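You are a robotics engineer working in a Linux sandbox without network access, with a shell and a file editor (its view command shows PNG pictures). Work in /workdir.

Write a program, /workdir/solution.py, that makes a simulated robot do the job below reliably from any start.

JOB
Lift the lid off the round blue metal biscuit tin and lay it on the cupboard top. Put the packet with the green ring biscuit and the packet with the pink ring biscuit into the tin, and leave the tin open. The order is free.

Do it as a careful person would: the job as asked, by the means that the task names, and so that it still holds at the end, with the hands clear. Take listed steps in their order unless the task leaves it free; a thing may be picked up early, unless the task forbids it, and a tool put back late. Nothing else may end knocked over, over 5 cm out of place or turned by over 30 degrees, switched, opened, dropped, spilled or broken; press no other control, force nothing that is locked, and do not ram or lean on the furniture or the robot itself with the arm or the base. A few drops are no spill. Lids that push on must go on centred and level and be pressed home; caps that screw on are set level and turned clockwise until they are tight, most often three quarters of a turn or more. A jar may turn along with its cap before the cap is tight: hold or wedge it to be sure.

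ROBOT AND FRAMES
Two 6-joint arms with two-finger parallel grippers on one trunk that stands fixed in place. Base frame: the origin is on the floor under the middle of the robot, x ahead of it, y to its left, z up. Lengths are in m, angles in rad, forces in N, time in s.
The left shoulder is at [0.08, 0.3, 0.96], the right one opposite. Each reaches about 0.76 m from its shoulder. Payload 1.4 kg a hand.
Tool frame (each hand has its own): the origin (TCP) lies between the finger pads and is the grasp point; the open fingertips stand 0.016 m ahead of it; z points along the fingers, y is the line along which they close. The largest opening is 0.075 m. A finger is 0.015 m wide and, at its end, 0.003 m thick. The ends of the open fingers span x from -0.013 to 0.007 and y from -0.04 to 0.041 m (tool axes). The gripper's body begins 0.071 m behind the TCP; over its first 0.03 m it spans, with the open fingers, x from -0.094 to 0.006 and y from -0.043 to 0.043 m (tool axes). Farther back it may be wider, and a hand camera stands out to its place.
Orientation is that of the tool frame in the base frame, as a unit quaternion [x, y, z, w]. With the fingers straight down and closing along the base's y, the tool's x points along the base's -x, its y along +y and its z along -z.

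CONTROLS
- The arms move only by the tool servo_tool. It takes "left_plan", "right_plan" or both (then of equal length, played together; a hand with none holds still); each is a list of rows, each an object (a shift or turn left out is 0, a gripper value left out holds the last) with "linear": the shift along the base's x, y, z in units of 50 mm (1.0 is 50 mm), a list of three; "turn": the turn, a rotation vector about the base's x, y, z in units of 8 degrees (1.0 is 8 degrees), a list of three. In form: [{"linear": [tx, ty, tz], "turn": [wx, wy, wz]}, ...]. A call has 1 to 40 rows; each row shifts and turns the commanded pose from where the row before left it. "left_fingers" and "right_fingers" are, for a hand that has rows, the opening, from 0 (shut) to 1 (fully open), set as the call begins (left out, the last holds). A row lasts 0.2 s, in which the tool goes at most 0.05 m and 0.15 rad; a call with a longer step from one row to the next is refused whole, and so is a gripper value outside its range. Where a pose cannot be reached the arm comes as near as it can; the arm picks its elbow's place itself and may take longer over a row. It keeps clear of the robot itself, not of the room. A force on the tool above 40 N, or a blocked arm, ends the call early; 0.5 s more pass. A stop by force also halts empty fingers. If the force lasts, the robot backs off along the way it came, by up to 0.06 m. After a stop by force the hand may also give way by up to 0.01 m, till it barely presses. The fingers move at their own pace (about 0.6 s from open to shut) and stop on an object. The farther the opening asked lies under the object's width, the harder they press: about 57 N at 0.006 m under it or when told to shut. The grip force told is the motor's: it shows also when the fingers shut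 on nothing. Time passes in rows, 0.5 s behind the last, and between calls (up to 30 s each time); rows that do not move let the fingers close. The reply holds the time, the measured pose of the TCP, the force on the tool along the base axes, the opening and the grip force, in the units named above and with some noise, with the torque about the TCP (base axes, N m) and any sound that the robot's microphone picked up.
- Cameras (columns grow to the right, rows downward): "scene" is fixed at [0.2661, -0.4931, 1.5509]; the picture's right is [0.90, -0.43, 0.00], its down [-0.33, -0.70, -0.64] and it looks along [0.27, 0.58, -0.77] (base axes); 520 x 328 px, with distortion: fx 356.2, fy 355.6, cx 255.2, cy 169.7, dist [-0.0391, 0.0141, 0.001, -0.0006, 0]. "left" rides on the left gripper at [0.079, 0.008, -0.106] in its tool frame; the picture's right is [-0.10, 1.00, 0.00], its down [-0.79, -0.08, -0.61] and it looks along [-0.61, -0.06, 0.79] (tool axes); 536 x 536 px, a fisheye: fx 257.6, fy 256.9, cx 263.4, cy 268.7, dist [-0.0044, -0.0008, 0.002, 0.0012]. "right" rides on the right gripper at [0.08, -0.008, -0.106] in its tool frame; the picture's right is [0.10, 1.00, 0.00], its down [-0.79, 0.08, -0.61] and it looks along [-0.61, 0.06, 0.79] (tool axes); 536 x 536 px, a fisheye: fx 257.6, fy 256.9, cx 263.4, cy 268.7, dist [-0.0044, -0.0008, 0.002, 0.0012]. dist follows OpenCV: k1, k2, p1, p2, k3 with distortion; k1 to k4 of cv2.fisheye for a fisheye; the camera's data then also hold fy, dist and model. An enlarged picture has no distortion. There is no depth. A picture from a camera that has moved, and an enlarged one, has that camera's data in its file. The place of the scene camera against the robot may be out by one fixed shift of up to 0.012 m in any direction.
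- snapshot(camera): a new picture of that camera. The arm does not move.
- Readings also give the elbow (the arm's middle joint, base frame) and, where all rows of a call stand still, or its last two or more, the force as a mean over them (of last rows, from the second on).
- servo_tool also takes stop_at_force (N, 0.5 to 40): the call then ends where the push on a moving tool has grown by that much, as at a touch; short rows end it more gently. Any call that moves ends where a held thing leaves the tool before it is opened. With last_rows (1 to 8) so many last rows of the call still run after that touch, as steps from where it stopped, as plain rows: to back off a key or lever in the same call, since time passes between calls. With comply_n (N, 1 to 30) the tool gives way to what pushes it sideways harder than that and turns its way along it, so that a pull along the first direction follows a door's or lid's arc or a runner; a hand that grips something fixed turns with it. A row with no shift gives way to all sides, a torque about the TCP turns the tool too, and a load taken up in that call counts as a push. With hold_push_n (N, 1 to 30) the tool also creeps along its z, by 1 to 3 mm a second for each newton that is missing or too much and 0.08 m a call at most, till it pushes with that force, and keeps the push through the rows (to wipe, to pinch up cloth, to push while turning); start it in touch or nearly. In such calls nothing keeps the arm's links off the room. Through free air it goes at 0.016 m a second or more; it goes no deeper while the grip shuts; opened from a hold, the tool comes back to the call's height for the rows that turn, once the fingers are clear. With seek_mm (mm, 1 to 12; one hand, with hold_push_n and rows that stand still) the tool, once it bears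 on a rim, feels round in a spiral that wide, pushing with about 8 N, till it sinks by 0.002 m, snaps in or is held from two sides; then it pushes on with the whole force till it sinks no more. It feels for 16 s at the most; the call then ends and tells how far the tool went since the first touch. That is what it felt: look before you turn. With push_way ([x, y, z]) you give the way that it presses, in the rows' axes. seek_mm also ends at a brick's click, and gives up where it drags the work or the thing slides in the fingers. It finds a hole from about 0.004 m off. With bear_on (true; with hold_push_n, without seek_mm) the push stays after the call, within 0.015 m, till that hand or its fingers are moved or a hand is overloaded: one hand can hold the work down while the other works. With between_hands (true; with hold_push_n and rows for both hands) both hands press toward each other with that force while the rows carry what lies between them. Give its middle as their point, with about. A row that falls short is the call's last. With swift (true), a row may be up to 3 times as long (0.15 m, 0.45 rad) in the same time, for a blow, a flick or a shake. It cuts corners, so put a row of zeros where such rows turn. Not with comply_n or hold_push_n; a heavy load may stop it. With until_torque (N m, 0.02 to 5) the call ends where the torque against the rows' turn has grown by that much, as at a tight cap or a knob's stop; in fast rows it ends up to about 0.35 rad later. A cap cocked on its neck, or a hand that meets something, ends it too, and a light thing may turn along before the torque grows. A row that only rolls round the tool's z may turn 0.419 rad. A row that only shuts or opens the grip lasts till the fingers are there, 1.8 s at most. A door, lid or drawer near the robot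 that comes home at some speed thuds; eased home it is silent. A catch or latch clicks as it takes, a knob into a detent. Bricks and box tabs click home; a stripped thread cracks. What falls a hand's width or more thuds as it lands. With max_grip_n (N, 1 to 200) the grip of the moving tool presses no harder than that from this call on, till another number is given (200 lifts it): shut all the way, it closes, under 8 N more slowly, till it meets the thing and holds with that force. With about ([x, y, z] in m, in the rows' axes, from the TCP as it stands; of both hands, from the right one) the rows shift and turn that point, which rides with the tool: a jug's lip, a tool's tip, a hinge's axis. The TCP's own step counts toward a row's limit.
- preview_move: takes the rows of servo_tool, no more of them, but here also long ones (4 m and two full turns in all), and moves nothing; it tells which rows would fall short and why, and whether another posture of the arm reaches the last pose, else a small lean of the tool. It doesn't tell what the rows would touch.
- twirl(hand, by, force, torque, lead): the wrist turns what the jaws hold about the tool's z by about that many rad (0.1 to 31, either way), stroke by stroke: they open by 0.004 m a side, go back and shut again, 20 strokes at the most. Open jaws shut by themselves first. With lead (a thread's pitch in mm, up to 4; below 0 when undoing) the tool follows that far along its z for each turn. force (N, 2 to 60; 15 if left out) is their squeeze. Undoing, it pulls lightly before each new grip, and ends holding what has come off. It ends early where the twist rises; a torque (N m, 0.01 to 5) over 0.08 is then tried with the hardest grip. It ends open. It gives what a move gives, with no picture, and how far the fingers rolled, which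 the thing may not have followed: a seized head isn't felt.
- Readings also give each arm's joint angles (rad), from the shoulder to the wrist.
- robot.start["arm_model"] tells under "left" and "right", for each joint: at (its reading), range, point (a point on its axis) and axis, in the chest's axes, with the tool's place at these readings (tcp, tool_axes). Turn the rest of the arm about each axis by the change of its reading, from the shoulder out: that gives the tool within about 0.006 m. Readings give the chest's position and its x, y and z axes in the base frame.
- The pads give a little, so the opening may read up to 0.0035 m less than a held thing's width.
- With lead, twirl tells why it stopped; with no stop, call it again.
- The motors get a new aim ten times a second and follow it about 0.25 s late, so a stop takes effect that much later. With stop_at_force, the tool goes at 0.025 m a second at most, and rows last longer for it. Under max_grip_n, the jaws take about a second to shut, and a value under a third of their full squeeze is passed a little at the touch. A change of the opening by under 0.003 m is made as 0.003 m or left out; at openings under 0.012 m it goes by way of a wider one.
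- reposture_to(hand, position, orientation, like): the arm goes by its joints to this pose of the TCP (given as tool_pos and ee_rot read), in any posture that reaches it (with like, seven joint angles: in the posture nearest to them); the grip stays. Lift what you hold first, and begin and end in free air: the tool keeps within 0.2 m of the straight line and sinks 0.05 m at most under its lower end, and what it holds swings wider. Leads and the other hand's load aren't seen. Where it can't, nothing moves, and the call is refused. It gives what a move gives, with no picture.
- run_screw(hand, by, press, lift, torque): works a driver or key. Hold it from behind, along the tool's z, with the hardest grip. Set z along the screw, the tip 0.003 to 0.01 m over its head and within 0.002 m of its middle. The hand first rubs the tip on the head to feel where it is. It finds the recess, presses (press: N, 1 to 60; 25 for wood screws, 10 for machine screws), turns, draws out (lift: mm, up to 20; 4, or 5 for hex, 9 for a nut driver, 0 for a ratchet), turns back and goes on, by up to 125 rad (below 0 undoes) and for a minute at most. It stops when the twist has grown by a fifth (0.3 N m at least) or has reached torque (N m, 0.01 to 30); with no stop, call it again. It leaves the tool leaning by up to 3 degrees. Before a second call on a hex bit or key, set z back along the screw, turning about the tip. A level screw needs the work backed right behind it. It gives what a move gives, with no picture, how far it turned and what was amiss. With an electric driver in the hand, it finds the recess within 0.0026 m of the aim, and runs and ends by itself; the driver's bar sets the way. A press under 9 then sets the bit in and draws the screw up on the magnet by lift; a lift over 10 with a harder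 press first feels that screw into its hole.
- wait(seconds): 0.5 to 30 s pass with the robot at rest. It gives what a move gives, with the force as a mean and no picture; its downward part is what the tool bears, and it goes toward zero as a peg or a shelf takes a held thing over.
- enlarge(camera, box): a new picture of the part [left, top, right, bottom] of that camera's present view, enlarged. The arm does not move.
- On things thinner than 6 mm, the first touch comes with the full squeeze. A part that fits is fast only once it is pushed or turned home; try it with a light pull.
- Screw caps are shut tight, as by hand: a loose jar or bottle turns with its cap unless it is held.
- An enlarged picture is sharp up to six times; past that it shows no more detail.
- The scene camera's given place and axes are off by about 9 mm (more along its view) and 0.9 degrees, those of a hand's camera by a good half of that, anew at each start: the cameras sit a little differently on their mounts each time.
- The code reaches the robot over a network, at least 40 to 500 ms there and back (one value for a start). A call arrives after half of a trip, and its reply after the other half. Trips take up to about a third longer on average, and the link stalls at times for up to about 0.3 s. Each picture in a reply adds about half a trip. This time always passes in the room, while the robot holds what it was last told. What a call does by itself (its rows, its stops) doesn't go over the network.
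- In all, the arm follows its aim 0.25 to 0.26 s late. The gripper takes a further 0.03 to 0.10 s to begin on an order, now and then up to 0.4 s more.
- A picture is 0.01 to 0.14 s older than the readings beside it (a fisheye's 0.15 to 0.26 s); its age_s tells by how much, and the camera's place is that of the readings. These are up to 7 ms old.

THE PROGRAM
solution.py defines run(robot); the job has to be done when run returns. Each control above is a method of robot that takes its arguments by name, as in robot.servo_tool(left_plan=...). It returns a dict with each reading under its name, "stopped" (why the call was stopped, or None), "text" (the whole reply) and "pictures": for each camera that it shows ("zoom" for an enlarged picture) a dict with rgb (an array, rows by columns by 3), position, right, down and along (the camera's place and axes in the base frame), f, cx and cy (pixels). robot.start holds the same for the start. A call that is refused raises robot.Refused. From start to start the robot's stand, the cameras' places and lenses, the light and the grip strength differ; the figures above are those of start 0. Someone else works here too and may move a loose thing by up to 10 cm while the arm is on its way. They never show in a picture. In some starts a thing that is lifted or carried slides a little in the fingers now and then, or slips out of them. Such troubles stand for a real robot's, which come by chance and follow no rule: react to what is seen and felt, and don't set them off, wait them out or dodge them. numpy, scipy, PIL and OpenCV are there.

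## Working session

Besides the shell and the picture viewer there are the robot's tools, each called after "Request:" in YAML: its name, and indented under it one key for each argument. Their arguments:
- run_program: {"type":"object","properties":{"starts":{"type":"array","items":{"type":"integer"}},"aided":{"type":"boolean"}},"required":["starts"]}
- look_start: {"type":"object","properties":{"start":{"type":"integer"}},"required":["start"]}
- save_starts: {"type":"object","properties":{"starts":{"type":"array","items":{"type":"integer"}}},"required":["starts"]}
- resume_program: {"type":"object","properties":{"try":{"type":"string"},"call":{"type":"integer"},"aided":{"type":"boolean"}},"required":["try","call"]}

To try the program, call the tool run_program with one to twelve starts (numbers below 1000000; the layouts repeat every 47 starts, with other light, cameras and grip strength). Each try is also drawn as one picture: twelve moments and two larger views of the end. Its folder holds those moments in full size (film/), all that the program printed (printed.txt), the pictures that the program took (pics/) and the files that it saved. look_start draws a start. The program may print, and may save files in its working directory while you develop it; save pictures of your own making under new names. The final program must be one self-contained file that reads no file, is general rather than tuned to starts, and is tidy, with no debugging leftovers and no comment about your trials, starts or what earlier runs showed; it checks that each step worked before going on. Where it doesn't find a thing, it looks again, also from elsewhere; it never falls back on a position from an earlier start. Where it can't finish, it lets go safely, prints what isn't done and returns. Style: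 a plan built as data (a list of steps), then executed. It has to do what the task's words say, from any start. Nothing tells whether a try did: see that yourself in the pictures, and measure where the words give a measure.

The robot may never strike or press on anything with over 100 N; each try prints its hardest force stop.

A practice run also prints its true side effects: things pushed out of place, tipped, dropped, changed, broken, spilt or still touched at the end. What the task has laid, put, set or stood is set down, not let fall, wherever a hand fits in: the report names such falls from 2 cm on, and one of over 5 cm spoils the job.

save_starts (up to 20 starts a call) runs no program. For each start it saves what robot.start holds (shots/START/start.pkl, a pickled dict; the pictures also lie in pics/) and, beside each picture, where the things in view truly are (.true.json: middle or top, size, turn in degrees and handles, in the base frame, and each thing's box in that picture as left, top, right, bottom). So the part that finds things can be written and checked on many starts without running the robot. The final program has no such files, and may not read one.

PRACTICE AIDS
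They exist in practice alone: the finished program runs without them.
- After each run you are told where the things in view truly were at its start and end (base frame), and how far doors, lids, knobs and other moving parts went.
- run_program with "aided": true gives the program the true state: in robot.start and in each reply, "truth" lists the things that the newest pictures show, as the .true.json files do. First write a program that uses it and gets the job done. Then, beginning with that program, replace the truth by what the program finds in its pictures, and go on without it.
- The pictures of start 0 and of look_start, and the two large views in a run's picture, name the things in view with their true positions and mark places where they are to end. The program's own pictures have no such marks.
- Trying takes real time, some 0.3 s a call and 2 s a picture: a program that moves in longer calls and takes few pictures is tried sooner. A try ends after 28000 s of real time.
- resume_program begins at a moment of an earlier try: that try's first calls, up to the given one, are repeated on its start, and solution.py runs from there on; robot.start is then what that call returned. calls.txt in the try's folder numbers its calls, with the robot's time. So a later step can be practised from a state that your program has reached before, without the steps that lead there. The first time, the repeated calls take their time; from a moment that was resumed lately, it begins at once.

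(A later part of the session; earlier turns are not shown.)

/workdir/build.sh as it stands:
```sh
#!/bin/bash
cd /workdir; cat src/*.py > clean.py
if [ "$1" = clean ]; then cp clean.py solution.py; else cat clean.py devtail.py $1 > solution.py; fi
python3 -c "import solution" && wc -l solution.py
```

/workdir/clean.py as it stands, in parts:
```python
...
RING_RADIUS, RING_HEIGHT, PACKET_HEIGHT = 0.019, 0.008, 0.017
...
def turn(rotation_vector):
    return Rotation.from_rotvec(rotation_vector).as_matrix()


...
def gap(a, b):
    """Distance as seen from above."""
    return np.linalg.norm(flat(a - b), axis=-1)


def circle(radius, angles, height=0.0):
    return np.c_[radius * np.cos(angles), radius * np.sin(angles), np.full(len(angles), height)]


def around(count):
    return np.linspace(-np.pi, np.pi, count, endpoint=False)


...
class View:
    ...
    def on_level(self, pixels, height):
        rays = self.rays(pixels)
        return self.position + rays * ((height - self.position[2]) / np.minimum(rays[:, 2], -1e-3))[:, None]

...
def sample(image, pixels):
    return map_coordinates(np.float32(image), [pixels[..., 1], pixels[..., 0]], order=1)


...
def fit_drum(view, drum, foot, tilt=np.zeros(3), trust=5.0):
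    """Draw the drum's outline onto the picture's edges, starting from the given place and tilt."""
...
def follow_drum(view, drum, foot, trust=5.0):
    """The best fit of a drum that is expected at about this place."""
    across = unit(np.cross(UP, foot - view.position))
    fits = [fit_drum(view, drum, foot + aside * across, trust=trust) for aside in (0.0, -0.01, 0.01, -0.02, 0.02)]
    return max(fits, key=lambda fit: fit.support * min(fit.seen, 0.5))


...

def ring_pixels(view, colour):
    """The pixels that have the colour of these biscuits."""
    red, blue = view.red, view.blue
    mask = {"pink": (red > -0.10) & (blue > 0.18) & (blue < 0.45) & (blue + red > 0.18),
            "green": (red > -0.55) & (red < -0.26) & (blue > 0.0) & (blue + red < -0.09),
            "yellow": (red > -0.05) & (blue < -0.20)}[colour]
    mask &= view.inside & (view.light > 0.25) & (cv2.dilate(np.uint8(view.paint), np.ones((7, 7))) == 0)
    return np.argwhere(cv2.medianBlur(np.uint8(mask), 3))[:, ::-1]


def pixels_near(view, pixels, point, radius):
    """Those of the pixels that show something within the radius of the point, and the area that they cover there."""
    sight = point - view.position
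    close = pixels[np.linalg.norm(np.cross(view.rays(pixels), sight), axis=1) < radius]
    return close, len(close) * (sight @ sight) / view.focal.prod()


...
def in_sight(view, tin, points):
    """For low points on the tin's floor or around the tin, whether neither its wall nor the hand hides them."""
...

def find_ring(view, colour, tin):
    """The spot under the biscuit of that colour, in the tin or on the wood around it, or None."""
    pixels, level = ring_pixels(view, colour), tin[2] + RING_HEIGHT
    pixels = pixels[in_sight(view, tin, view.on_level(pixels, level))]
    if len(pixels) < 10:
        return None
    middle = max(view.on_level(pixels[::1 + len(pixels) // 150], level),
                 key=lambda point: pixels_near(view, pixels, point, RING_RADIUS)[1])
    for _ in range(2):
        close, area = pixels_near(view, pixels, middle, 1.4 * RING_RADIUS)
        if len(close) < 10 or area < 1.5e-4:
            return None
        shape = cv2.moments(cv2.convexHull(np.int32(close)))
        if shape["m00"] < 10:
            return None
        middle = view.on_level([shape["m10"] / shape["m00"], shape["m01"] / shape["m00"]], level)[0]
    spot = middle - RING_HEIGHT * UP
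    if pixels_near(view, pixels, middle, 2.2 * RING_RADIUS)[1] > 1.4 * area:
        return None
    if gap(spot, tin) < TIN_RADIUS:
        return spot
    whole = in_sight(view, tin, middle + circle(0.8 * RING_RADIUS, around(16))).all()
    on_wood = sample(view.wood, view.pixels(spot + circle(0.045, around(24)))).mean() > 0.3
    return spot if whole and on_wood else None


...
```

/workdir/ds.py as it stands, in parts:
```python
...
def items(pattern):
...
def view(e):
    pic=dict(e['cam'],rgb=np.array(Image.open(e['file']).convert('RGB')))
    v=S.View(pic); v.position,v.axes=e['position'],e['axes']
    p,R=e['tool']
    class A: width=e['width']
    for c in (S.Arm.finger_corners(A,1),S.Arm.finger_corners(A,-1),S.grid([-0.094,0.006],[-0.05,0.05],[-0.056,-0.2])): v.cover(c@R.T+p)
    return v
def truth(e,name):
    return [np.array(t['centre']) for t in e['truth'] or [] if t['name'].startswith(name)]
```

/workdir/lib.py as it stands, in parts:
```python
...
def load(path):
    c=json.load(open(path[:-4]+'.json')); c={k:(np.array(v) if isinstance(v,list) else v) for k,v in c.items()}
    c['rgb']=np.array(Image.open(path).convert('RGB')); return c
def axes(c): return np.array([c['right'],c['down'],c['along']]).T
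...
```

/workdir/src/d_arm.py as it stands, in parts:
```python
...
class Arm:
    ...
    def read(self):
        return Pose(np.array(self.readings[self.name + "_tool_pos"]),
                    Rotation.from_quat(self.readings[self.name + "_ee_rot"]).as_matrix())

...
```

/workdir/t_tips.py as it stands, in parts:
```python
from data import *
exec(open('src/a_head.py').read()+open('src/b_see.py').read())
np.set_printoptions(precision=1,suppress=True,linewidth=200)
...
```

View /tmp/g.png

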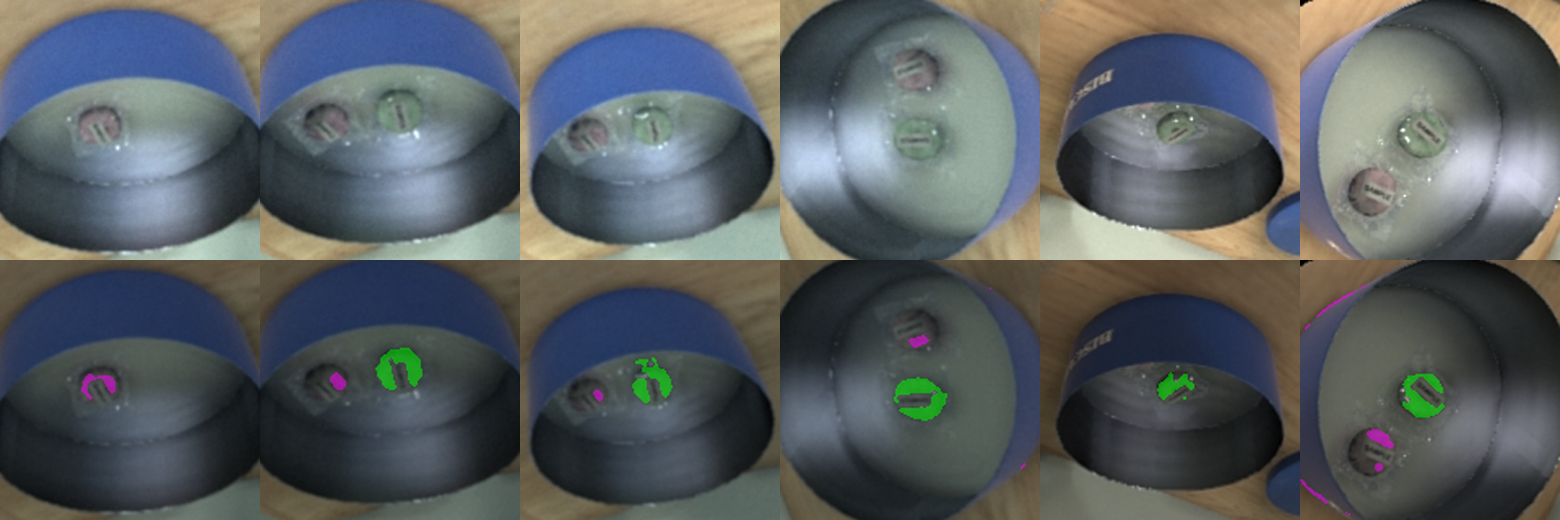

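```bash
cd /workdir && cat ds.py; cat devtail.py | head -80; ls runs/032_start366885 runs/032_start366885/pics | head -30; ls *.py; nproc
```

```text
import glob,pickle,json,numpy as np,importlib,sys
from PIL import Image
import clean as S
np.set_printoptions(precision=3,suppress=True,linewidth=200)
def items(pattern):
    for run in sorted(glob.glob('runs/'+pattern)):
        try: L=pickle.load(open(run+'/log.pkl','rb'))
        except FileNotFoundError: continue
        files=[f for f in sorted(glob.glob(run+'/pics/*.png')) if '/000_' not in f and ('left' in f or 'right' in f)]
        pos=np.array([json.load(open(f[:-4]+'.json'))['position'] for f in files]); k=0
        for e in L:
            d=np.linalg.norm(pos[k:]-e['cam']['position'],axis=1)
            if not len(d) or d.min()>3e-4: continue
            k+=int(np.argmax(d<3e-4)); e['file']=files[k]; k+=1
            yield e
def view(e):
    pic=dict(e['cam'],rgb=np.array(Image.open(e['file']).convert('RGB')))
    v=S.View(pic); v.position,v.axes=e['position'],e['axes']
    p,R=e['tool']
    class A: width=e['width']
    for c in (S.Arm.finger_corners(A,1),S.Arm.finger_corners(A,-1),S.grid([-0.094,0.006],[-0.05,0.05],[-0.056,-0.2])): v.cover(c@R.T+p)
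    return v
def truth(e,name):
    return [np.array(t['centre']) for t in e['truth'] or [] if t['name'].startswith(name)]


# ===== development logging
import pickle, traceback, inspect
np.set_printoptions(precision=4, suppress=True, linewidth=220)
_F = None
_LOG = []
_TRUTH = {}
def _w(*a):
    print(*a, file=_F, flush=True)
def _who():
    return '/'.join(f.function for f in inspect.stack(0)[2:6][::-1] if not f.function.startswith('_') and f.function not in ('run', 'attempt', 'lookouts'))
class _Proxy:
    def __init__(s, robot):
        s._r = robot; s.start = robot.start; s.Refused = robot.Refused; s.n = 0
    def __getattr__(s, name):
        f = getattr(s._r, name)
        def call(**kw):
            r = f(**kw); s.n += 1; _Proxy.n_ = s.n
            if r.get('heard'): _w('   HEARD', r['heard'])
            if r.get('stopped'): _w('   STOPPED', r['stopped'])
            if name == 'snapshot':
                t = [(t['name'][:4], t['centre'], t.get('tilt')) for t in r.get('truth', []) if t['name'][:4] in ('bisc', 'lid', 'samp')]
                _w('  pic %03d_%s' % (s.n, kw['camera']), ' '.join('%s%s/%s' % x for x in t))
                _Proxy.pic = (s.n, {k: v for k, v in r['pictures'][kw['camera']].items() if k != 'rgb'}, r.get('truth'))
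            return r
        return call
def _wrap(owner, name, after):
    f = getattr(owner, name) if not isinstance(owner, dict) else owner[name]
    def _g(*a, **k):
        r = f(*a, **k); after(r, *a, **k); return r
    if isinstance(owner, dict): owner[name] = _g
    else: setattr(owner, name, _g)
def _mv(r, arm, *poses, **k):
    e = difference(poses[-1], arm.pose); B = arm.frame(arm.pose.position)
    _w('#%d t%.0f %s %s to %s lean %.0f err %s deg %s w %.4f F %s' % (_Proxy.n_, arm.readings['time_s'], arm.name[0], _who(), poses[-1].position, lean_of(poses[-1]), np.round(B @ e[:3] * 1000, 1), np.round(np.degrees(B @ e[3:]), 1), arm.width, arm.readings[arm.name + '_ft_force']))
def _vw(r, arm):
    _LOG.append(dict(n=_Proxy.pic[0], cam=_Proxy.pic[1], truth=_Proxy.pic[2], name=arm.name, position=r.position, axes=r.axes, tool=tuple(arm.pose), width=arm.width, who=_who()))
    pickle.dump(_LOG, open('log.pkl', 'wb'))
_wrap(Arm, 'move', _mv)
_wrap(Arm, 'view', _vw)
_wrap(Arm, 'grip', lambda r, arm, *a, **k: _w('#%d grip' % _Proxy.n_, a, k, 'w', arm.width, arm.readings[arm.name + '_grasp_force'], 'at', arm.pose.position))
_wrap(Arm, 'calibrate', lambda r, arm: _w('  calib', r, (arm.mount.position - arm.given_mount.position) * 1000))
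_wrap(Job, 'look', lambda r, j, *a, **k: _w('  LOOK', k, 'ok' if r else 'NONE', 'tin', j.tin, 'shut' if j.shut else 'open', 'tilt', np.degrees(j.arm.tilt).round(1), 'lid', j.lid, {c: j.rings[c][:2] for c in sorted(r.shows) if c != 'lid'} if r else ''))
_wrap(Job, 'look_closely', lambda r, j, *a, **k: _w('  LOOK', {'close': 1}, 'ok' if r else 'NONE', 'tin', j.tin, 'shut' if j.shut else 'open', 'tilt', np.degrees(j.arm.tilt).round(1), 'lid', j.lid, {c: j.rings[c][:2] for c in sorted(r.shows) if c != 'lid'} if r else ''))
for _n in ('find_drum', 'follow_drum'): _wrap(globals(), _n, lambda r, *a, **k: True and _w('     fit', {SHUT_TIN: 'shut', OPEN_TIN: 'open', LID: 'lid'}[r.drum], r.foot, np.degrees(r.tilt).round(1), 'sup %.2f seen %.2f' % (r.support, r.seen)))
_wrap(globals(), 'roughness', lambda r, *a: _w('  roughness %.3f' % r))
_run = run
def run(robot):
    global _F
    _F = open('log.txt', 'w')
    try:
        _run(_Proxy(robot))
    except Exception:
        print(traceback.format_exc()[-1200:])
runs/032_start366885:
calls.txt
film
film.png
log.pkl
log.txt
pics
printed.txt
solution.py

runs/032_start366885/pics:
000_left.json
000_left.png
000_right.json
000_right.png
000_scene.json
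000_scene.png
004_left.json
004_left.png
006_left.json
006_left.png
009_left.json
009_left.png
012_left.json
012_left.png
032_left.json
032_left.png
035_left.json
035_left.png
041_right.json
aided_v1.py
an1.py
clean.py
data.py
devhead.py
devtail.py
ds.py
fake.py
kin.py
lib.py
liftstat.py
mont.py
opt1.py
opt2.py
opt3.py
opt4.py
solution.py
sumlog.py
t2.py
t_close.py
t_drum.py
t_err.py
t_knob.py
t_margin.py
t_ov.py
t_pk.py
t_plan.py
t_ring.py
t_sc.py
t_tips.py
tinpath.py
x1.py
x2.py
x3.py
x4.py
2
```

```bash
cd /workdir && cat > t_pink.py <<'EOF'
from ds import *
import cv2, pickle
rows=[]
for pat in ('026*','027*','031*','032*'):
    for e in items(pat):
        tin=truth(e,'bisc')
        if not tin or 'lid' in e['who'] or 'calib' in e['who']: continue
        v=view(e)
        foot=tin[0]-[0,0,0.042]
        f=S.follow_drum(v,S.OPEN_TIN,foot)
        if f.support<0.6: continue
        seen=(f.foot-v.position)@v.axes
        v.axes=S.turn(-f.tilt)@v.axes
        foot=v.position+v.axes@seen
        inside=[p-tin[0] for p in truth(e,'samp') if S.gap(p,tin[0])<0.09 and p[2]<0.83]
        ok=v.inside&(v.light>0.25)&(cv2.dilate(np.uint8(v.paint),np.ones((7,7)))==0)
        px=np.argwhere(ok)[:,::-1]
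        pts=v.on_level(px,foot[2]+S.RING_HEIGHT)
        k=S.gap(pts,foot)<S.TIN_RADIUS
        px,pts=px[k],pts[k]
        k=S.in_sight(v,foot,pts) if len(px) else []
        px,pts=px[k],pts[k]
        if len(px)<50: continue
        rows.append(dict(file=e['file'],who=e['who'],inside=inside,px=px.astype(np.int16),rel=(pts-foot).astype(np.float32),
            area=np.float32(np.sum((pts-v.position)**2,axis=1)/v.focal.prod()),
            red=v.red[px[:,1],px[:,0]],blue=v.blue[px[:,1],px[:,0]],light=v.light[px[:,1],px[:,0]]))
pickle.dump(rows,open('/tmp/pink.pkl','wb')); print(len(rows))
EOF
time python3 t_pink.py
```

```text
438
real	3m29.030s
user	4m47.878s
sys	0m4.893s
```

```bash
cd /workdir && cat > t_pink2.py <<'EOF'
import pickle,numpy as np,cv2
rows=pickle.load(open('/tmp/pink.pkl','rb'))
H=np.zeros((2,120,120))
for r in rows:
    near=np.zeros(len(r['red']),bool); far=np.ones(len(r['red']),bool)
    for p in r['inside']:
        d=np.linalg.norm(r['rel'][:,:2]-p[:2],axis=1); near|=d<0.019; far&=d>0.04
    r['near'],r['far']=near,far
    for i,m in enumerate((near,far)):
        H[i]+=np.histogram2d(r['blue'][m],r['red'][m],bins=120,range=[[-0.2,1.0],[-0.8,0.4]])[0]
im=np.zeros((120,120,3)); im[...,2]=np.log1p(H[0])/np.log1p(H[0].max()); im[...,1]=np.log1p(H[1])/np.log1p(H[1].max())
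im=cv2.resize(np.uint8(im*255),(720,720),interpolation=cv2.INTER_NEAREST)
for k in range(0,13):
    cv2.line(im,(k*60,0),(k*60,720),(70,70,70)); cv2.line(im,(0,k*60),(720,k*60),(70,70,70))
    cv2.putText(im,'%.1f'%(-0.8+k*.1),(k*60,12),0,.4,(255,255,255)); cv2.putText(im,'%.1f'%(-0.2+k*.1),(0,k*60),0,.4,(255,255,255))
cv2.imwrite('/tmp/h.png',im)
def area(r,m):
    M=np.zeros((536,536),np.uint8); M[r['px'][m,1],r['px'][m,0]]=1; M=cv2.medianBlur(M,3)
    return M[r['px'][:,1],r['px'][:,0]]>0
for name,f in {
 'now':lambda R,B:(R>-0.10)&(B>0.18)&(B<0.45)&(B+R>0.18),
 'a':lambda R,B:(R>-0.13)&(B>0.18)&(B<0.45)&(B+R>0.15),
 'b':lambda R,B:(R>-0.15)&(B>0.18)&(B<0.42)&(B+R>0.13),
 'c':lambda R,B:(R>-0.15)&(B>0.18)&(B<0.42),
 'd':lambda R,B:(R>-0.18)&(B>0.18)&(B<0.40),
 'e':lambda R,B:(R>-0.10)&(B>0.18)&(B<0.45),
 }.items():
    good=[];bad=[]
    for r in rows:
        m=area(r,f(r['red'],r['blue']))
        bad.append(r['area'][m&r['far']].sum()*1e4)
        if r['who'].startswith('put_in_tin/search') and len(r['inside'])==2: good.append(r['area'][m&~r['far']].sum()*1e4)
    print(name,len(good),np.sort(good)[:8].round(1),np.median(good).round(1),'false',np.sort(bad)[-8:].round(1))
EOF
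python3 t_pink2.py
```

```text
now 0 [] nan false [0.  0.  0.  0.  0.  0.  0.3 0.3]
a 0 [] nan false [0.  0.1 0.1 0.1 0.4 0.4 0.4 1.3]
b 0 [] nan false [0.4 0.4 0.5 0.9 2.9 3.8 4.1 4.7]
c 0 [] nan false [0.7 0.8 1.6 1.7 3.8 4.5 4.7 6.6]
d 0 [] nan false [22.7 22.7 23.7 24.8 25.1 25.2 26.5 34.7]
e 0 [] nan false [0.  0.  0.  0.  0.  0.  0.3 0.3]
numpy/_core/fromnumeric.py:3860: RuntimeWarning: Mean of empty slice.
  return _methods._mean(a, axis=axis, dtype=dtype,
numpy/_core/_methods.py:144: RuntimeWarning: invalid value encountered in scalar divide
  ret = ret.dtype.type(ret / rcount)
```

View /tmp/h.png

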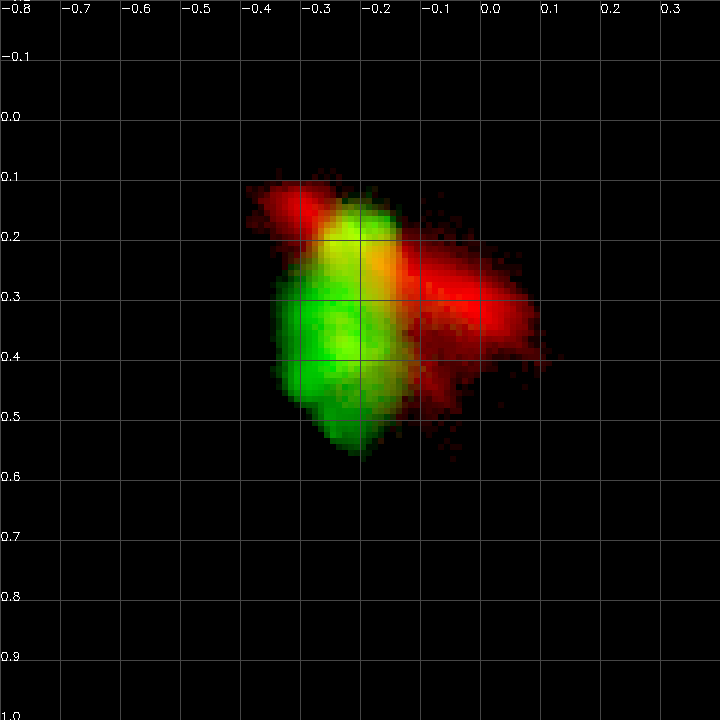

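```bash
cd /workdir && cat > t_pink3.py <<'EOF'
import pickle,numpy as np,cv2,collections
rows=pickle.load(open('/tmp/pink.pkl','rb'))
print(collections.Counter((r['who'],len(r['inside'])) for r in rows).most_common(12))
for r in rows:
    far=np.ones(len(r['red']),bool)
    for p in r['inside']:
        far&=np.linalg.norm(r['rel'][:,:2]-p[:2],axis=1)>0.035
    r['far']=far
def area(r,m):
    M=np.zeros((536,536),np.uint8); M[r['px'][m,1],r['px'][m,0]]=1; M=cv2.medianBlur(M,3)
    return M[r['px'][:,1],r['px'][:,0]]>0
print('floor median red',np.percentile([np.median(r['red']) for r in rows],[0,5,50,95,100]).round(3))
for name,f in {
 'pink now':lambda R,B,m:(R>-0.10)&(B>0.18)&(B<0.45)&(B+R>0.18),
 'pink rel .07':lambda R,B,m:(R>m+0.07)&(B>0.18)&(B<0.45),
 'pink rel .09':lambda R,B,m:(R>m+0.09)&(B>0.18)&(B<0.45),
 'pink rel half':lambda R,B,m:(R>m*0.6)&(B>0.18)&(B<0.45),
 'green now':lambda R,B,m:(R>-0.55)&(R<-0.26)&(B>0)&(B+R<-0.09),
 'green rel .03':lambda R,B,m:(R>-0.55)&(R<min(-0.26,m-0.03))&(B>0)&(B+R<-0.09),
 }.items():
    good=[];bad=[]
    for r in rows:
        m=area(r,f(r['red'],r['blue'],np.median(r['red'])))
        bad.append(r['area'][m&r['far']].sum()*1e4)
        if 'put_in_tin/search' in r['who'] and len(r['inside'])==2: good.append(r['area'][m&~r['far']].sum()*1e4)
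    print(name,len(good),np.sort(good)[:8].round(1),np.median(good).round(1),'false',np.sort(bad)[-8:].round(1),[rows[i]['file'][5:] for i in np.argsort(bad)[-2:]])
EOF
python3 t_pink3.py
```

```text
[(('look/picture', 0), 146), (('look/picture', 1), 144), (('look_closely/picture', 0), 50), (('look_closely/picture', 1), 48), (('look/picture', 2), 48), (('put_in_tin/check_hold/shows_held_packet', 1), 1), (('take_packet/check_hold/shows_held_packet', 1), 1)]
floor median red [-0.281 -0.245 -0.222 -0.181 -0.157]
pink now 0 [] nan false [0.1 0.1 0.1 0.2 0.2 0.3 0.6 0.7] ['031_start686625/pics/111_right.png', '027_start4747/pics/094_right.png']
pink rel .07 0 [] nan false [0.2 0.4 0.6 0.6 0.6 0.8 0.9 0.9] ['031_start686625/pics/111_right.png', '027_start4747/pics/094_right.png']
pink rel .09 0 [] nan false [0.1 0.2 0.3 0.4 0.5 0.6 0.7 0.8] ['031_start686625/pics/111_right.png', '027_start4747/pics/094_right.png']
pink rel half 0 [] nan false [0.1 0.2 0.3 0.4 0.5 0.6 0.8 0.8] ['031_start686625/pics/111_right.png', '027_start4747/pics/094_right.png']
green now 0 [] nan false [0. 0. 0. 0. 0. 0. 0. 0.] ['032_start84709/pics/081_right.png', '032_start84709/pics/088_right.png']
green rel .03 0 [] nan false [0. 0. 0. 0. 0. 0. 0. 0.] ['032_start84709/pics/081_right.png', '032_start84709/pics/088_right.png']
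numpy/_core/fromnumeric.py:3860: RuntimeWarning: Mean of empty slice.
  return _methods._mean(a, axis=axis, dtype=dtype,
numpy/_core/_methods.py:144: RuntimeWarning: invalid value encountered in scalar divide
  ret = ret.dtype.type(ret / rcount)
```

```bash
cd /workdir && sed -i "s/'put_in_tin\/search' in r\['who'\] and //" t_pink3.py && python3 - <<'EOF'
s=open('/workdir/t_pink3.py').read()
s=s.replace(" 'green now'",""" 'green loose .02':lambda R,B,m:(R>-0.55)&(R<-0.25)&(B>0)&(B+R<-0.07),
 'green loose .04':lambda R,B,m:(R>-0.55)&(R<-0.24)&(B>0)&(B+R<-0.05),
 'green only rel':lambda R,B,m:(R>-0.55)&(R<m-0.04)&(B>0)&(B+R<-0.09),
 'green now'""")
open('/workdir/t_pink3.py','w').write(s)
EOF
python3 t_pink3.py
```

```text
[(('look/picture', 0), 146), (('look/picture', 1), 144), (('look_closely/picture', 0), 50), (('look_closely/picture', 1), 48), (('look/picture', 2), 48), (('put_in_tin/check_hold/shows_held_packet', 1), 1), (('take_packet/check_hold/shows_held_packet', 1), 1)]
floor median red [-0.281 -0.245 -0.222 -0.181 -0.157]
pink now 48 [1.7 2.5 2.5 2.7 2.9 3.  3.1 3.1] 4.4 false [0.1 0.1 0.1 0.2 0.2 0.3 0.6 0.7] ['031_start686625/pics/111_right.png', '027_start4747/pics/094_right.png']
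pink rel .07 48 [6.3 6.8 6.8 7.1 7.3 7.5 7.6 7.6] 8.9 false [0.2 0.4 0.6 0.6 0.6 0.8 0.9 0.9] ['031_start686625/pics/111_right.png', '027_start4747/pics/094_right.png']
pink rel .09 48 [4.6 4.7 4.9 5.  5.2 5.3 5.3 5.3] 6.3 false [0.1 0.2 0.3 0.4 0.5 0.6 0.7 0.8] ['031_start686625/pics/111_right.png', '027_start4747/pics/094_right.png']
pink rel half 48 [4.1 4.9 5.5 5.7 5.7 5.7 5.8 5.9] 6.9 false [0.1 0.2 0.3 0.4 0.5 0.6 0.8 0.8] ['031_start686625/pics/111_right.png', '027_start4747/pics/094_right.png']
green loose .02 48 [5.6 5.9 6.1 6.1 6.2 6.4 6.5 6.5] 7.1 false [0.  0.  0.  0.  0.1 0.1 0.1 0.2] ['026_start40/pics/107_left.png', '026_start35/pics/046_left.png']
green loose .04 48 [6.7 7.  7.  7.2 7.4 7.5 7.5 7.7] 8.4 false [0.7 1.3 2.  3.6 3.7 3.8 4.1 4.9] ['026_start35/pics/046_left.png', '026_start37/pics/050_left.png']
green only rel 48 [5.1 5.3 5.3 5.6 5.6 5.7 5.7 5.8] 6.1 false [0. 0. 0. 0. 0. 0. 0. 0.] ['032_start84709/pics/081_right.png', '032_start84709/pics/088_right.png']
green now 48 [4.6 4.7 4.8 5.1 5.4 5.4 5.4 5.5] 5.9 false [0. 0. 0. 0. 0. 0. 0. 0.] ['032_start84709/pics/081_right.png', '032_start84709/pics/088_right.png']
green rel .03 48 [4.6 4.7 4.8 5.1 5.4 5.4 5.4 5.5] 5.9 false [0. 0. 0. 0. 0. 0. 0. 0.] ['032_start84709/pics/081_right.png', '032_start84709/pics/088_right.png']
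```

```bash
cd /workdir && cp solution.py /tmp/sol_033.py && cp -r src /tmp/src_033 && python3 - <<'EOF'
def sub(p, old, new):
    s=open(p).read()
    assert s.count(old)==1, (p, old, s.count(old))
    open(p,'w').write(s.replace(old,new))
sub('src/b_see.py','''def ring_pixels(view, colour):
    """The pixels that have the colour of these biscuits."""
    red, blue = view.red, view.blue
    mask = {"pink": (red > -0.10) & (blue > 0.18) & (blue < 0.45) & (blue + red > 0.18),
''','''def ring_pixels(view, colour, faded=0.0):
    """The pixels that have the colour of these biscuits; pink may have faded by so much."""
    red, blue = view.red, view.blue
    mask = {"pink": (red + faded > -0.10) & (blue > 0.18) & (blue < 0.45) & (blue + red + faded > 0.18),
''')
sub('src/b_see.py','''def find_ring(view, colour, tin):
    """The spot under the biscuit of that colour, in the tin or on the wood around it, or None."""
    pixels, level = ring_pixels(view, colour), tin[2] + RING_HEIGHT
''','''def fading(view, tin):
    """For each pixel, how far pink may fade: on the tin's floor it need only be redder than the bare metal."""
    floor = tin + np.vstack([circle(radius, around(36), RING_HEIGHT) for radius in (0.02, 0.045, 0.07, 0.09)])
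    floor = view.pixels(floor[in_sight(view, tin, floor)])
    faded = np.zeros(view.red.shape)
    if len(floor) > 40:
        metal = float(np.median(sample(view.red, floor)))
        cv2.fillConvexPoly(faded, cv2.convexHull(np.int32(floor)), max(-0.18 - metal, 0.0))
    return faded


def find_ring(view, colour, tin):
    """The spot under the biscuit of that colour, in the tin or on the wood around it, or None."""
    pixels, level = ring_pixels(view, colour, fading(view, tin)), tin[2] + RING_HEIGHT
''')
EOF
cat src/*.py > clean.py; cp /tmp/sol_033.py /tmp/old033.py
cat > t_pink4.py <<'EOF'
from ds import *
import cv2, collections
sys.path.insert(0,'/tmp'); import old033 as O
C=collections.Counter(); A=[]
for pat in sys.argv[1:]:
    for e in items(pat):
        tin=truth(e,'bisc')
        if not tin or 'lid' in e['who'] or 'calib' in e['who']: continue
        v=view(e)
        f=S.fit_drum(v,S.OPEN_TIN,tin[0]-[0,0,0.042])
        if f.support<0.6: continue
        seen=(f.foot-v.position)@v.axes
        v.axes=S.turn(-f.tilt)@v.axes
        foot=v.position+v.axes@seen
        inside=[p-tin[0] for p in truth(e,'samp') if S.gap(p,tin[0])<0.09 and p[2]<0.83]
        n,o=S.find_ring(v,'pink',foot),O.find_ring(v,'pink',foot)
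        w=lambda s:'-' if s is None else 'in' if S.gap(s,foot)<S.TIN_RADIUS else 'out'
        fd=S.fading(v,foot)
        C[len(inside),w(o),w(n),bool(fd.max()>0)]+=1
        if w(n)=='in':
            err=min([S.gap(n-foot,p) for p in inside],default=9)
            if err>0.025: print('BAD',e['file'],err)
            if len(inside)==2: A.append([S.pixels_near(v,S.ring_pixels(v,'pink',k),n+[0,0,.008],0.027)[1]*1e4 for k in (0,fd)])
for k in sorted(C): print(k,C[k])
print(np.sort(A,axis=0)[:6].T)
EOF
export OMP_NUM_THREADS=1 OPENBLAS_NUM_THREADS=1; (python3 t_pink4.py '026*' '027*' > /tmp/o1 &  python3 t_pink4.py '031*' '032*' > /tmp/o2; wait); cat /tmp/o1 /tmp/o2
```

```text
(0, '-', '-', False) 66
(0, '-', '-', True) 49
(0, 'out', 'out', False) 86
(0, 'out', 'out', True) 37
(1, '-', '-', False) 88
(1, 'in', 'in', False) 18
(1, 'in', 'in', True) 40
(2, 'in', 'in', True) 24
[[1.717 2.688 2.945 3.056 3.087 3.218]
 [4.004 4.435 4.678 4.788 5.085 5.113]]
(0, '-', '-', False) 66
(0, '-', '-', True) 51
(0, 'out', 'out', False) 104
(0, 'out', 'out', True) 43
(1, '-', '-', False) 78
(1, 'in', 'in', False) 15
(1, 'in', 'in', True) 51
(2, 'in', 'in', True) 24
[[2.445 2.485 2.796 3.033 3.334 3.686]
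 [4.597 4.71  5.129 5.485 5.651 5.875]]
```

```bash
cd /workdir && ./build.sh clean && md5sum solution.py && awk 'length>120' solution.py; grep -c -i truth solution.py
```

```text
1111 solution.py
36cd85e1f08385831f85178f6dc5b4f6  solution.py
0
```

Request:
run_program:
  starts: [752424,279104,560080,258075,668049,853053,771957,523506,372376,437073,553944,764110]
  aided: false

```text
start 752424: the program ran to its end; ended at 132 s after 62 calls; force stops 0; side effects: none; picture: runs/034_start752424/film.png
truly, at the start (base frame, m): biscuit tin middle [0.68, 0.05, 0.842], turned 0.0 degrees; sample packet middle [0.57, 0.18, 0.809], turned 0.0 degrees; sample packet middle [0.535, 0.09, 0.809], turned 0.0 degrees; four-ring packet middle [0.6, -0.13, 0.807], turned 0.0 degrees; lid middle [0.68, 0.05, 0.888], turned 0.0 degrees
truly, at the end (base frame, m): biscuit tin middle [0.677, 0.053, 0.842], turned -1.0 degrees; sample packet middle [0.682, 0.062, 0.816]; sample packet middle [0.668, 0.006, 0.814]; four-ring packet middle [0.6, -0.13, 0.807], turned 0.0 degrees; lid middle [0.695, 0.356, 0.817], turned 27.0 degrees
truly, parts that move: left stock cupboard door turns from 0 (shut) to 108 (open) degrees: 0 at the start, 0 to 0 on the way, 0 at the end; right stock cupboard door turns from 0 (shut) to 108 (open) degrees: 0 at the start, 0 to 0 on the way, 0 at the end

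start 279104: the program ran to its end; ended at 166 s after 69 calls; force stops 0; side effects: none; picture: runs/034_start279104/film.png
truly, at the start (base frame, m): biscuit tin middle [0.68, -0.05, 0.842], turned 0.0 degrees; sample packet middle [0.57, 0.08, 0.809], turned 0.0 degrees; sample packet middle [0.535, -0.01, 0.809], turned 0.0 degrees; four-ring packet middle [0.6, -0.23, 0.807], turned 0.0 degrees; lid middle [0.68, -0.05, 0.888], turned 0.0 degrees
truly, at the end (base frame, m): biscuit tin middle [0.676, -0.054, 0.842], turned 0.0 degrees; sample packet middle [0.68, -0.073, 0.814]; sample packet middle [0.671, -0.009, 0.814]; four-ring packet middle [0.6, -0.23, 0.807], turned 0.0 degrees; lid middle [0.69, 0.249, 0.817], turned 24.0 degrees
truly, parts that move: left stock cupboard door turns from 0 (shut) to 108 (open) degrees: 0 at the start, 0 to 0 on the way, 0 at the end; right stock cupboard door turns from 0 (shut) to 108 (open) degrees: 0 at the start, 0 to 0 on the way, 0 at the end

start 560080: the program ran to its end; ended at 126 s after 61 calls; force stops 0; side effects: none; picture: runs/034_start560080/film.png
truly, at the start (base frame, m): biscuit tin middle [0.68, 0.05, 0.842], turned 0.0 degrees; sample packet middle [0.57, 0.18, 0.809], turned 0.0 degrees; sample packet middle [0.535, 0.09, 0.809], turned 0.0 degrees; four-ring packet middle [0.6, -0.13, 0.807], turned 0.0 degrees; lid middle [0.68, 0.05, 0.888], turned 0.0 degrees
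truly, at the end (base frame, m): biscuit tin middle [0.699, 0.11, 0.842], turned 0.0 degrees; sample packet middle [0.709, 0.117, 0.817]; sample packet middle [0.699, 0.064, 0.814]; four-ring packet middle [0.6, -0.13, 0.807], turned 0.0 degrees; lid middle [0.696, 0.333, 0.817], turned 25.0 degrees
truly, parts that move: right stock cupboard door turns from 0 (shut) to 108 (open) degrees: 0 at the start, 0 to 0 on the way, 0 at the end; left stock cupboard door turns from 0 (shut) to 108 (open) degrees: 0 at the start, 0 to 0 on the way, 0 at the end

start 258075: the program ran to its end; ended at 144 s after 63 calls; force stops 0; side effects: none; picture: runs/034_start258075/film.png
truly, at the start (base frame, m): biscuit tin middle [0.68, 0.0, 0.842], turned 0.0 degrees; sample packet middle [0.57, 0.13, 0.809], turned 0.0 degrees; sample packet middle [0.535, 0.04, 0.809], turned 0.0 degrees; four-ring packet middle [0.6, -0.18, 0.807], turned 0.0 degrees; lid middle [0.68, 0.0, 0.888], turned 0.0 degrees
truly, at the end (base frame, m): biscuit tin middle [0.671, 0.008, 0.842], turned 0.0 degrees; sample packet middle [0.685, 0.011, 0.815]; sample packet middle [0.652, -0.035, 0.814]; four-ring packet middle [0.6, -0.18, 0.807], turned 0.0 degrees; lid middle [0.683, 0.3, 0.817], turned 25.0 degrees
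truly, parts that move: left stock cupboard door turns from 0 (shut) to 108 (open) degrees: 0 at the start, 0 to 0 on the way, 0 at the end; right stock cupboard door turns from 0 (shut) to 108 (open) degrees: 0 at the start, 0 to 0 on the way, 0 at the end

start 668049: the program ran to its end; ended at 132 s after 61 calls; force stops 0; side effects: none; picture: runs/034_start668049/film.png
truly, at the start (base frame, m): biscuit tin middle [0.68, 0.0, 0.842], turned 0.0 degrees; sample packet middle [0.57, 0.13, 0.809], turned 0.0 degrees; sample packet middle [0.535, 0.04, 0.809], turned 0.0 degrees; four-ring packet middle [0.6, -0.18, 0.807], turned 0.0 degrees; lid middle [0.68, 0.0, 0.888], turned 0.0 degrees
truly, at the end (base frame, m): biscuit tin middle [0.678, 0.005, 0.842], turned -1.0 degrees; sample packet middle [0.693, 0.01, 0.821]; sample packet middle [0.672, -0.031, 0.814]; four-ring packet middle [0.6, -0.18, 0.807], turned 0.0 degrees; lid middle [0.686, 0.301, 0.817], turned 27.0 degrees
truly, parts that move: left stock cupboard door turns from 0 (shut) to 108 (open) degrees: 0 at the start, 0 to 0 on the way, 0 at the end; right stock cupboard door turns from 0 (shut) to 108 (open) degrees: 0 at the start, 0 to 0 on the way, 0 at the end

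start 853053: the program ran to its end; ended at 164 s after 72 calls; force stops 0; side effects: none; picture: runs/034_start853053/film.png
truly, at the start (base frame, m): biscuit tin middle [0.68, -0.05, 0.842], turned 0.0 degrees; sample packet middle [0.57, 0.08, 0.809], turned 0.0 degrees; sample packet middle [0.535, -0.01, 0.809], turned 0.0 degrees; four-ring packet middle [0.6, -0.23, 0.807], turned 0.0 degrees; lid middle [0.68, -0.05, 0.888], turned 0.0 degrees
truly, at the end (base frame, m): biscuit tin middle [0.673, -0.052, 0.842], turned 0.0 degrees; sample packet middle [0.678, -0.063, 0.814]; sample packet middle [0.661, -0.008, 0.814]; four-ring packet middle [0.6, -0.23, 0.807], turned 0.0 degrees; lid middle [0.689, 0.257, 0.817], turned 25.0 degrees
truly, parts that move: left stock cupboard door turns from 0 (shut) to 108 (open) degrees: 0 at the start, 0 to 0 on the way, 0 at the end; right stock cupboard door turns from 0 (shut) to 108 (open) degrees: 0 at the start, 0 to 0 on the way, 0 at the end

start 771957: the program ran to its end; ended at 189 s after 87 calls; force stops 0; side effects: none; picture: runs/034_start771957/film.png
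truly, at the start (base frame, m): biscuit tin middle [0.68, 0.0, 0.842], turned 0.0 degrees; sample packet middle [0.57, 0.13, 0.809], turned 0.0 degrees; sample packet middle [0.535, 0.04, 0.809], turned 0.0 degrees; four-ring packet middle [0.6, -0.18, 0.807], turned 0.0 degrees; lid middle [0.68, 0.0, 0.888], turned 0.0 degrees
truly, at the end (base frame, m): biscuit tin middle [0.677, 0.004, 0.842], turned 0.0 degrees; sample packet middle [0.687, 0.009, 0.815]; sample packet middle [0.663, -0.04, 0.814]; four-ring packet middle [0.6, -0.18, 0.807], turned 0.0 degrees; lid middle [0.676, 0.299, 0.817], turned 26.0 degrees
truly, parts that move: left stock cupboard door turns from 0 (shut) to 108 (open) degrees: 0 at the start, 0 to 0 on the way, 0 at the end; right stock cupboard door turns from 0 (shut) to 108 (open) degrees: 0 at the start, 0 to 0 on the way, 0 at the end
Could not pick up the pink packet: the tin is not where it was

start 523506: the program ran to its end; ended at 154 s after 63 calls; force stops 0; side effects: none; picture: runs/034_start523506/film.png
truly, at the start (base frame, m): biscuit tin middle [0.68, 0.0, 0.842], turned 0.0 degrees; sample packet middle [0.57, 0.13, 0.809], turned 0.0 degrees; sample packet middle [0.535, 0.04, 0.809], turned 0.0 degrees; four-ring packet middle [0.6, -0.18, 0.807], turned 0.0 degrees; lid middle [0.68, 0.0, 0.888], turned 0.0 degrees
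truly, at the end (base frame, m): biscuit tin middle [0.674, 0.006, 0.842], turned 0.0 degrees; sample packet middle [0.689, 0.011, 0.816]; sample packet middle [0.659, -0.036, 0.814]; four-ring packet middle [0.6, -0.18, 0.807], turned 0.0 degrees; lid middle [0.688, 0.295, 0.817], turned 25.0 degrees
truly, parts that move: left stock cupboard door turns from 0 (shut) to 108 (open) degrees: 0 at the start, 0 to 0 on the way, 0 at the end; right stock cupboard door turns from 0 (shut) to 108 (open) degrees: 0 at the start, 0 to 0 on the way, 0 at the end

start 372376: the program ran to its end; ended at 159 s after 64 calls; force stops 0; side effects: none; picture: runs/034_start372376/film.png
truly, at the start (base frame, m): biscuit tin middle [0.68, 0.0, 0.842], turned 0.0 degrees; sample packet middle [0.57, 0.13, 0.809], turned 0.0 degrees; sample packet middle [0.535, 0.04, 0.809], turned 0.0 degrees; four-ring packet middle [0.6, -0.18, 0.807], turned 0.0 degrees; lid middle [0.68, 0.0, 0.888], turned 0.0 degrees
truly, at the end (base frame, m): biscuit tin middle [0.677, 0.005, 0.842], turned -1.0 degrees; sample packet middle [0.685, 0.016, 0.815]; sample packet middle [0.663, -0.041, 0.814]; four-ring packet middle [0.6, -0.18, 0.807], turned 0.0 degrees; lid middle [0.69, 0.296, 0.817], turned 25.0 degrees
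truly, parts that move: left stock cupboard door turns from 0 (shut) to 108 (open) degrees: 0 at the start, 0 to 0 on the way, 0 at the end; right stock cupboard door turns from 0 (shut) to 108 (open) degrees: 0 at the start, 0 to 0 on the way, 0 at the end

start 437073: the program ran to its end; ended at 138 s after 63 calls; force stops 0; side effects: none; picture: runs/034_start437073/film.png
truly, at the start (base frame, m): biscuit tin middle [0.68, 0.0, 0.842], turned 0.0 degrees; sample packet middle [0.57, 0.13, 0.809], turned 0.0 degrees; sample packet middle [0.535, 0.04, 0.809], turned 0.0 degrees; four-ring packet middle [0.6, -0.18, 0.807], turned 0.0 degrees; lid middle [0.68, 0.0, 0.888], turned 0.0 degrees
truly, at the end (base frame, m): biscuit tin middle [0.674, 0.005, 0.842], turned -1.0 degrees; sample packet middle [0.678, 0.007, 0.815]; sample packet middle [0.659, -0.041, 0.814]; four-ring packet middle [0.6, -0.18, 0.807], turned 0.0 degrees; lid middle [0.69, 0.298, 0.817], turned 26.0 degrees
truly, parts that move: left stock cupboard door turns from 0 (shut) to 108 (open) degrees: 0 at the start, 0 to 0 on the way, 0 at the end; right stock cupboard door turns from 0 (shut) to 108 (open) degrees: 0 at the start, 0 to 0 on the way, 0 at the end

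start 553944: the program ran to its end; ended at 176 s after 78 calls; force stops 0; side effects: none; picture: runs/034_start553944/film.png
truly, at the start (base frame, m): biscuit tin middle [0.68, 0.0, 0.842], turned 0.0 degrees; sample packet middle [0.57, 0.13, 0.809], turned 0.0 degrees; sample packet middle [0.535, 0.04, 0.809], turned 0.0 degrees; four-ring packet middle [0.6, -0.18, 0.807], turned 0.0 degrees; lid middle [0.68, 0.0, 0.888], turned 0.0 degrees
truly, at the end (base frame, m): biscuit tin middle [0.676, -0.004, 0.842], turned 0.0 degrees; sample packet middle [0.683, -0.018, 0.814]; sample packet middle [0.652, 0.032, 0.814]; four-ring packet middle [0.6, -0.18, 0.807], turned 0.0 degrees; lid middle [0.685, 0.302, 0.817], turned 25.0 degrees
truly, parts that move: right stock cupboard door turns from 0 (shut) to 108 (open) degrees: 0 at the start, 0 to 0 on the way, 0 at the end; left stock cupboard door turns from 0 (shut) to 108 (open) degrees: 0 at the start, 0 to 0 on the way, 0 at the end
Could not pick up the pink packet: the tin is not where it was

start 764110: the program ran to its end; ended at 142 s after 63 calls; force stops 0; side effects: none; picture: runs/034_start764110/film.png
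truly, at the start (base frame, m): biscuit tin middle [0.68, 0.0, 0.842], turned 0.0 degrees; sample packet middle [0.57, 0.13, 0.809], turned 0.0 degrees; sample packet middle [0.535, 0.04, 0.809], turned 0.0 degrees; four-ring packet middle [0.6, -0.18, 0.807], turned 0.0 degrees; lid middle [0.68, 0.0, 0.888], turned 0.0 degrees
truly, at the end (base frame, m): biscuit tin middle [0.676, 0.005, 0.842], turned 0.0 degrees; sample packet middle [0.683, 0.015, 0.815]; sample packet middle [0.66, -0.04, 0.814]; four-ring packet middle [0.6, -0.18, 0.807], turned 0.0 degrees; lid middle [0.678, 0.301, 0.817], turned 27.0 degrees
truly, parts that move: left stock cupboard door turns from 0 (shut) to 108 (open) degrees: 0 at the start, 0 to 0 on the way, 0 at the end; right stock cupboard door turns from 0 (shut) to 108 (open) degrees: 0 at the start, 0 to 0 on the way, 0 at the end
```

View /workdir/runs/034_start560080/film.png

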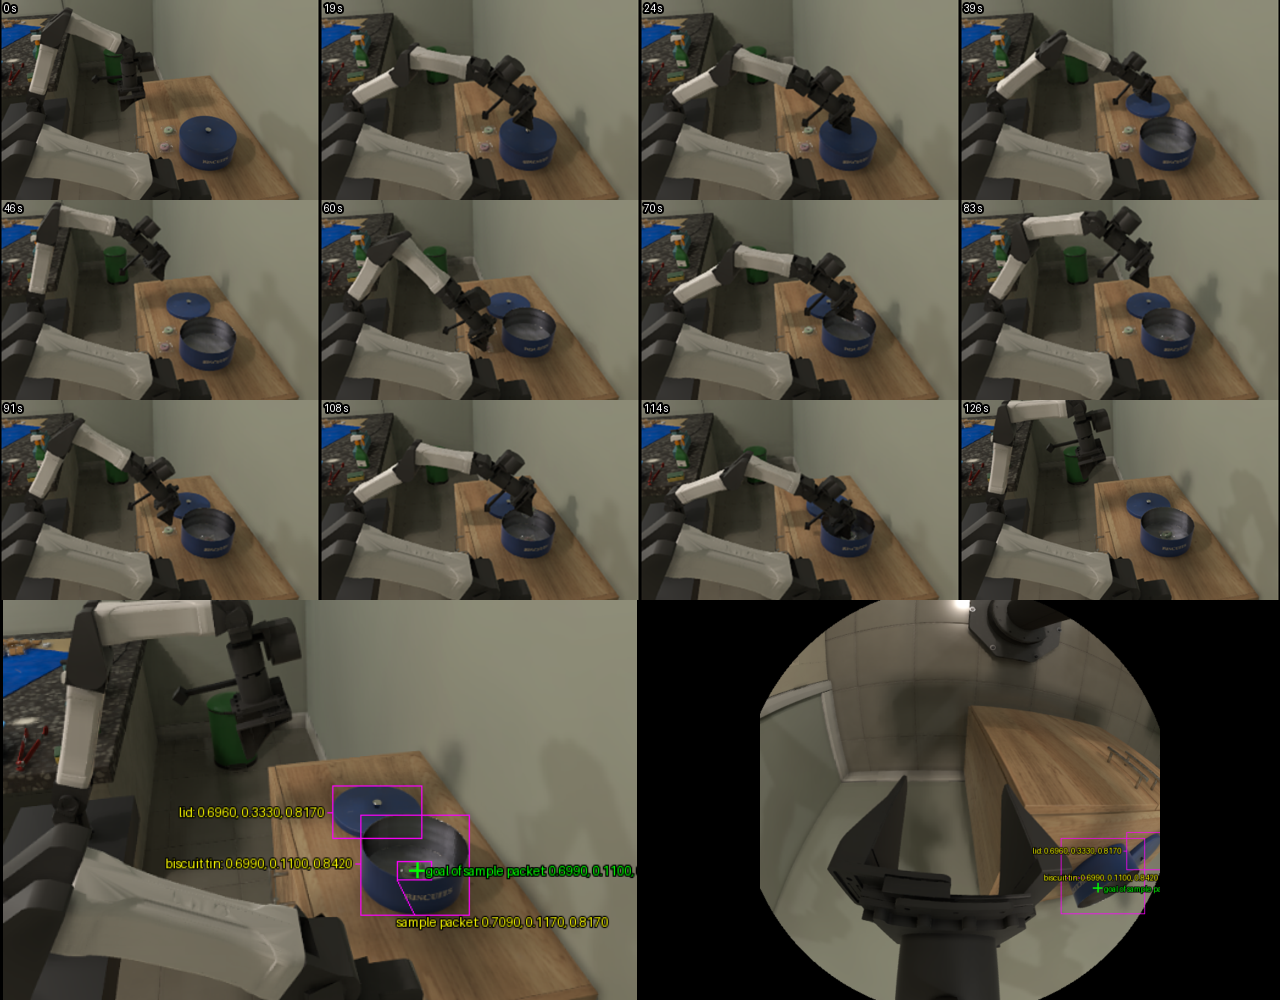

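```bash
cd /workdir && python3 - <<'EOF'
import glob,cv2,numpy as np,os
def tile(f,size=260):
    im=cv2.resize(cv2.imread(f),(size,size)); cv2.putText(im,f.split('/')[1][9:]+' '+os.path.basename(f)[:8],(2,12),0,0.45,(0,255,255),1); return im
rows=[]
for s in (560080,771957,553944):
    fs=[f for f in sorted(glob.glob(f'runs/034_start{s}/pics/*.png')) if not os.path.basename(f).startswith('000')]
    rows.append(np.hstack([tile(f) for f in fs[4:10]]))
cv2.imwrite('/tmp/moved.png',np.vstack(rows))
ims=[]
for d in sorted(glob.glob('runs/034_*')):
    f=sorted(glob.glob(d+'/pics/*.png'))[-1]
    im=cv2.imread(f)[0:200,150:410]; im=np.clip(im*(110/im.mean()),0,255).astype(np.uint8)
    im=cv2.resize(im,(390,300),interpolation=cv2.INTER_CUBIC); cv2.putText(im,d[14:],(2,292),0,0.6,(0,255,255),1); ims.append(im)
cv2.imwrite('/tmp/last.png',np.vstack([np.hstack(ims[i:i+4]) for i in range(0,12,4)]))
EOF
```

```text
(no output)
```

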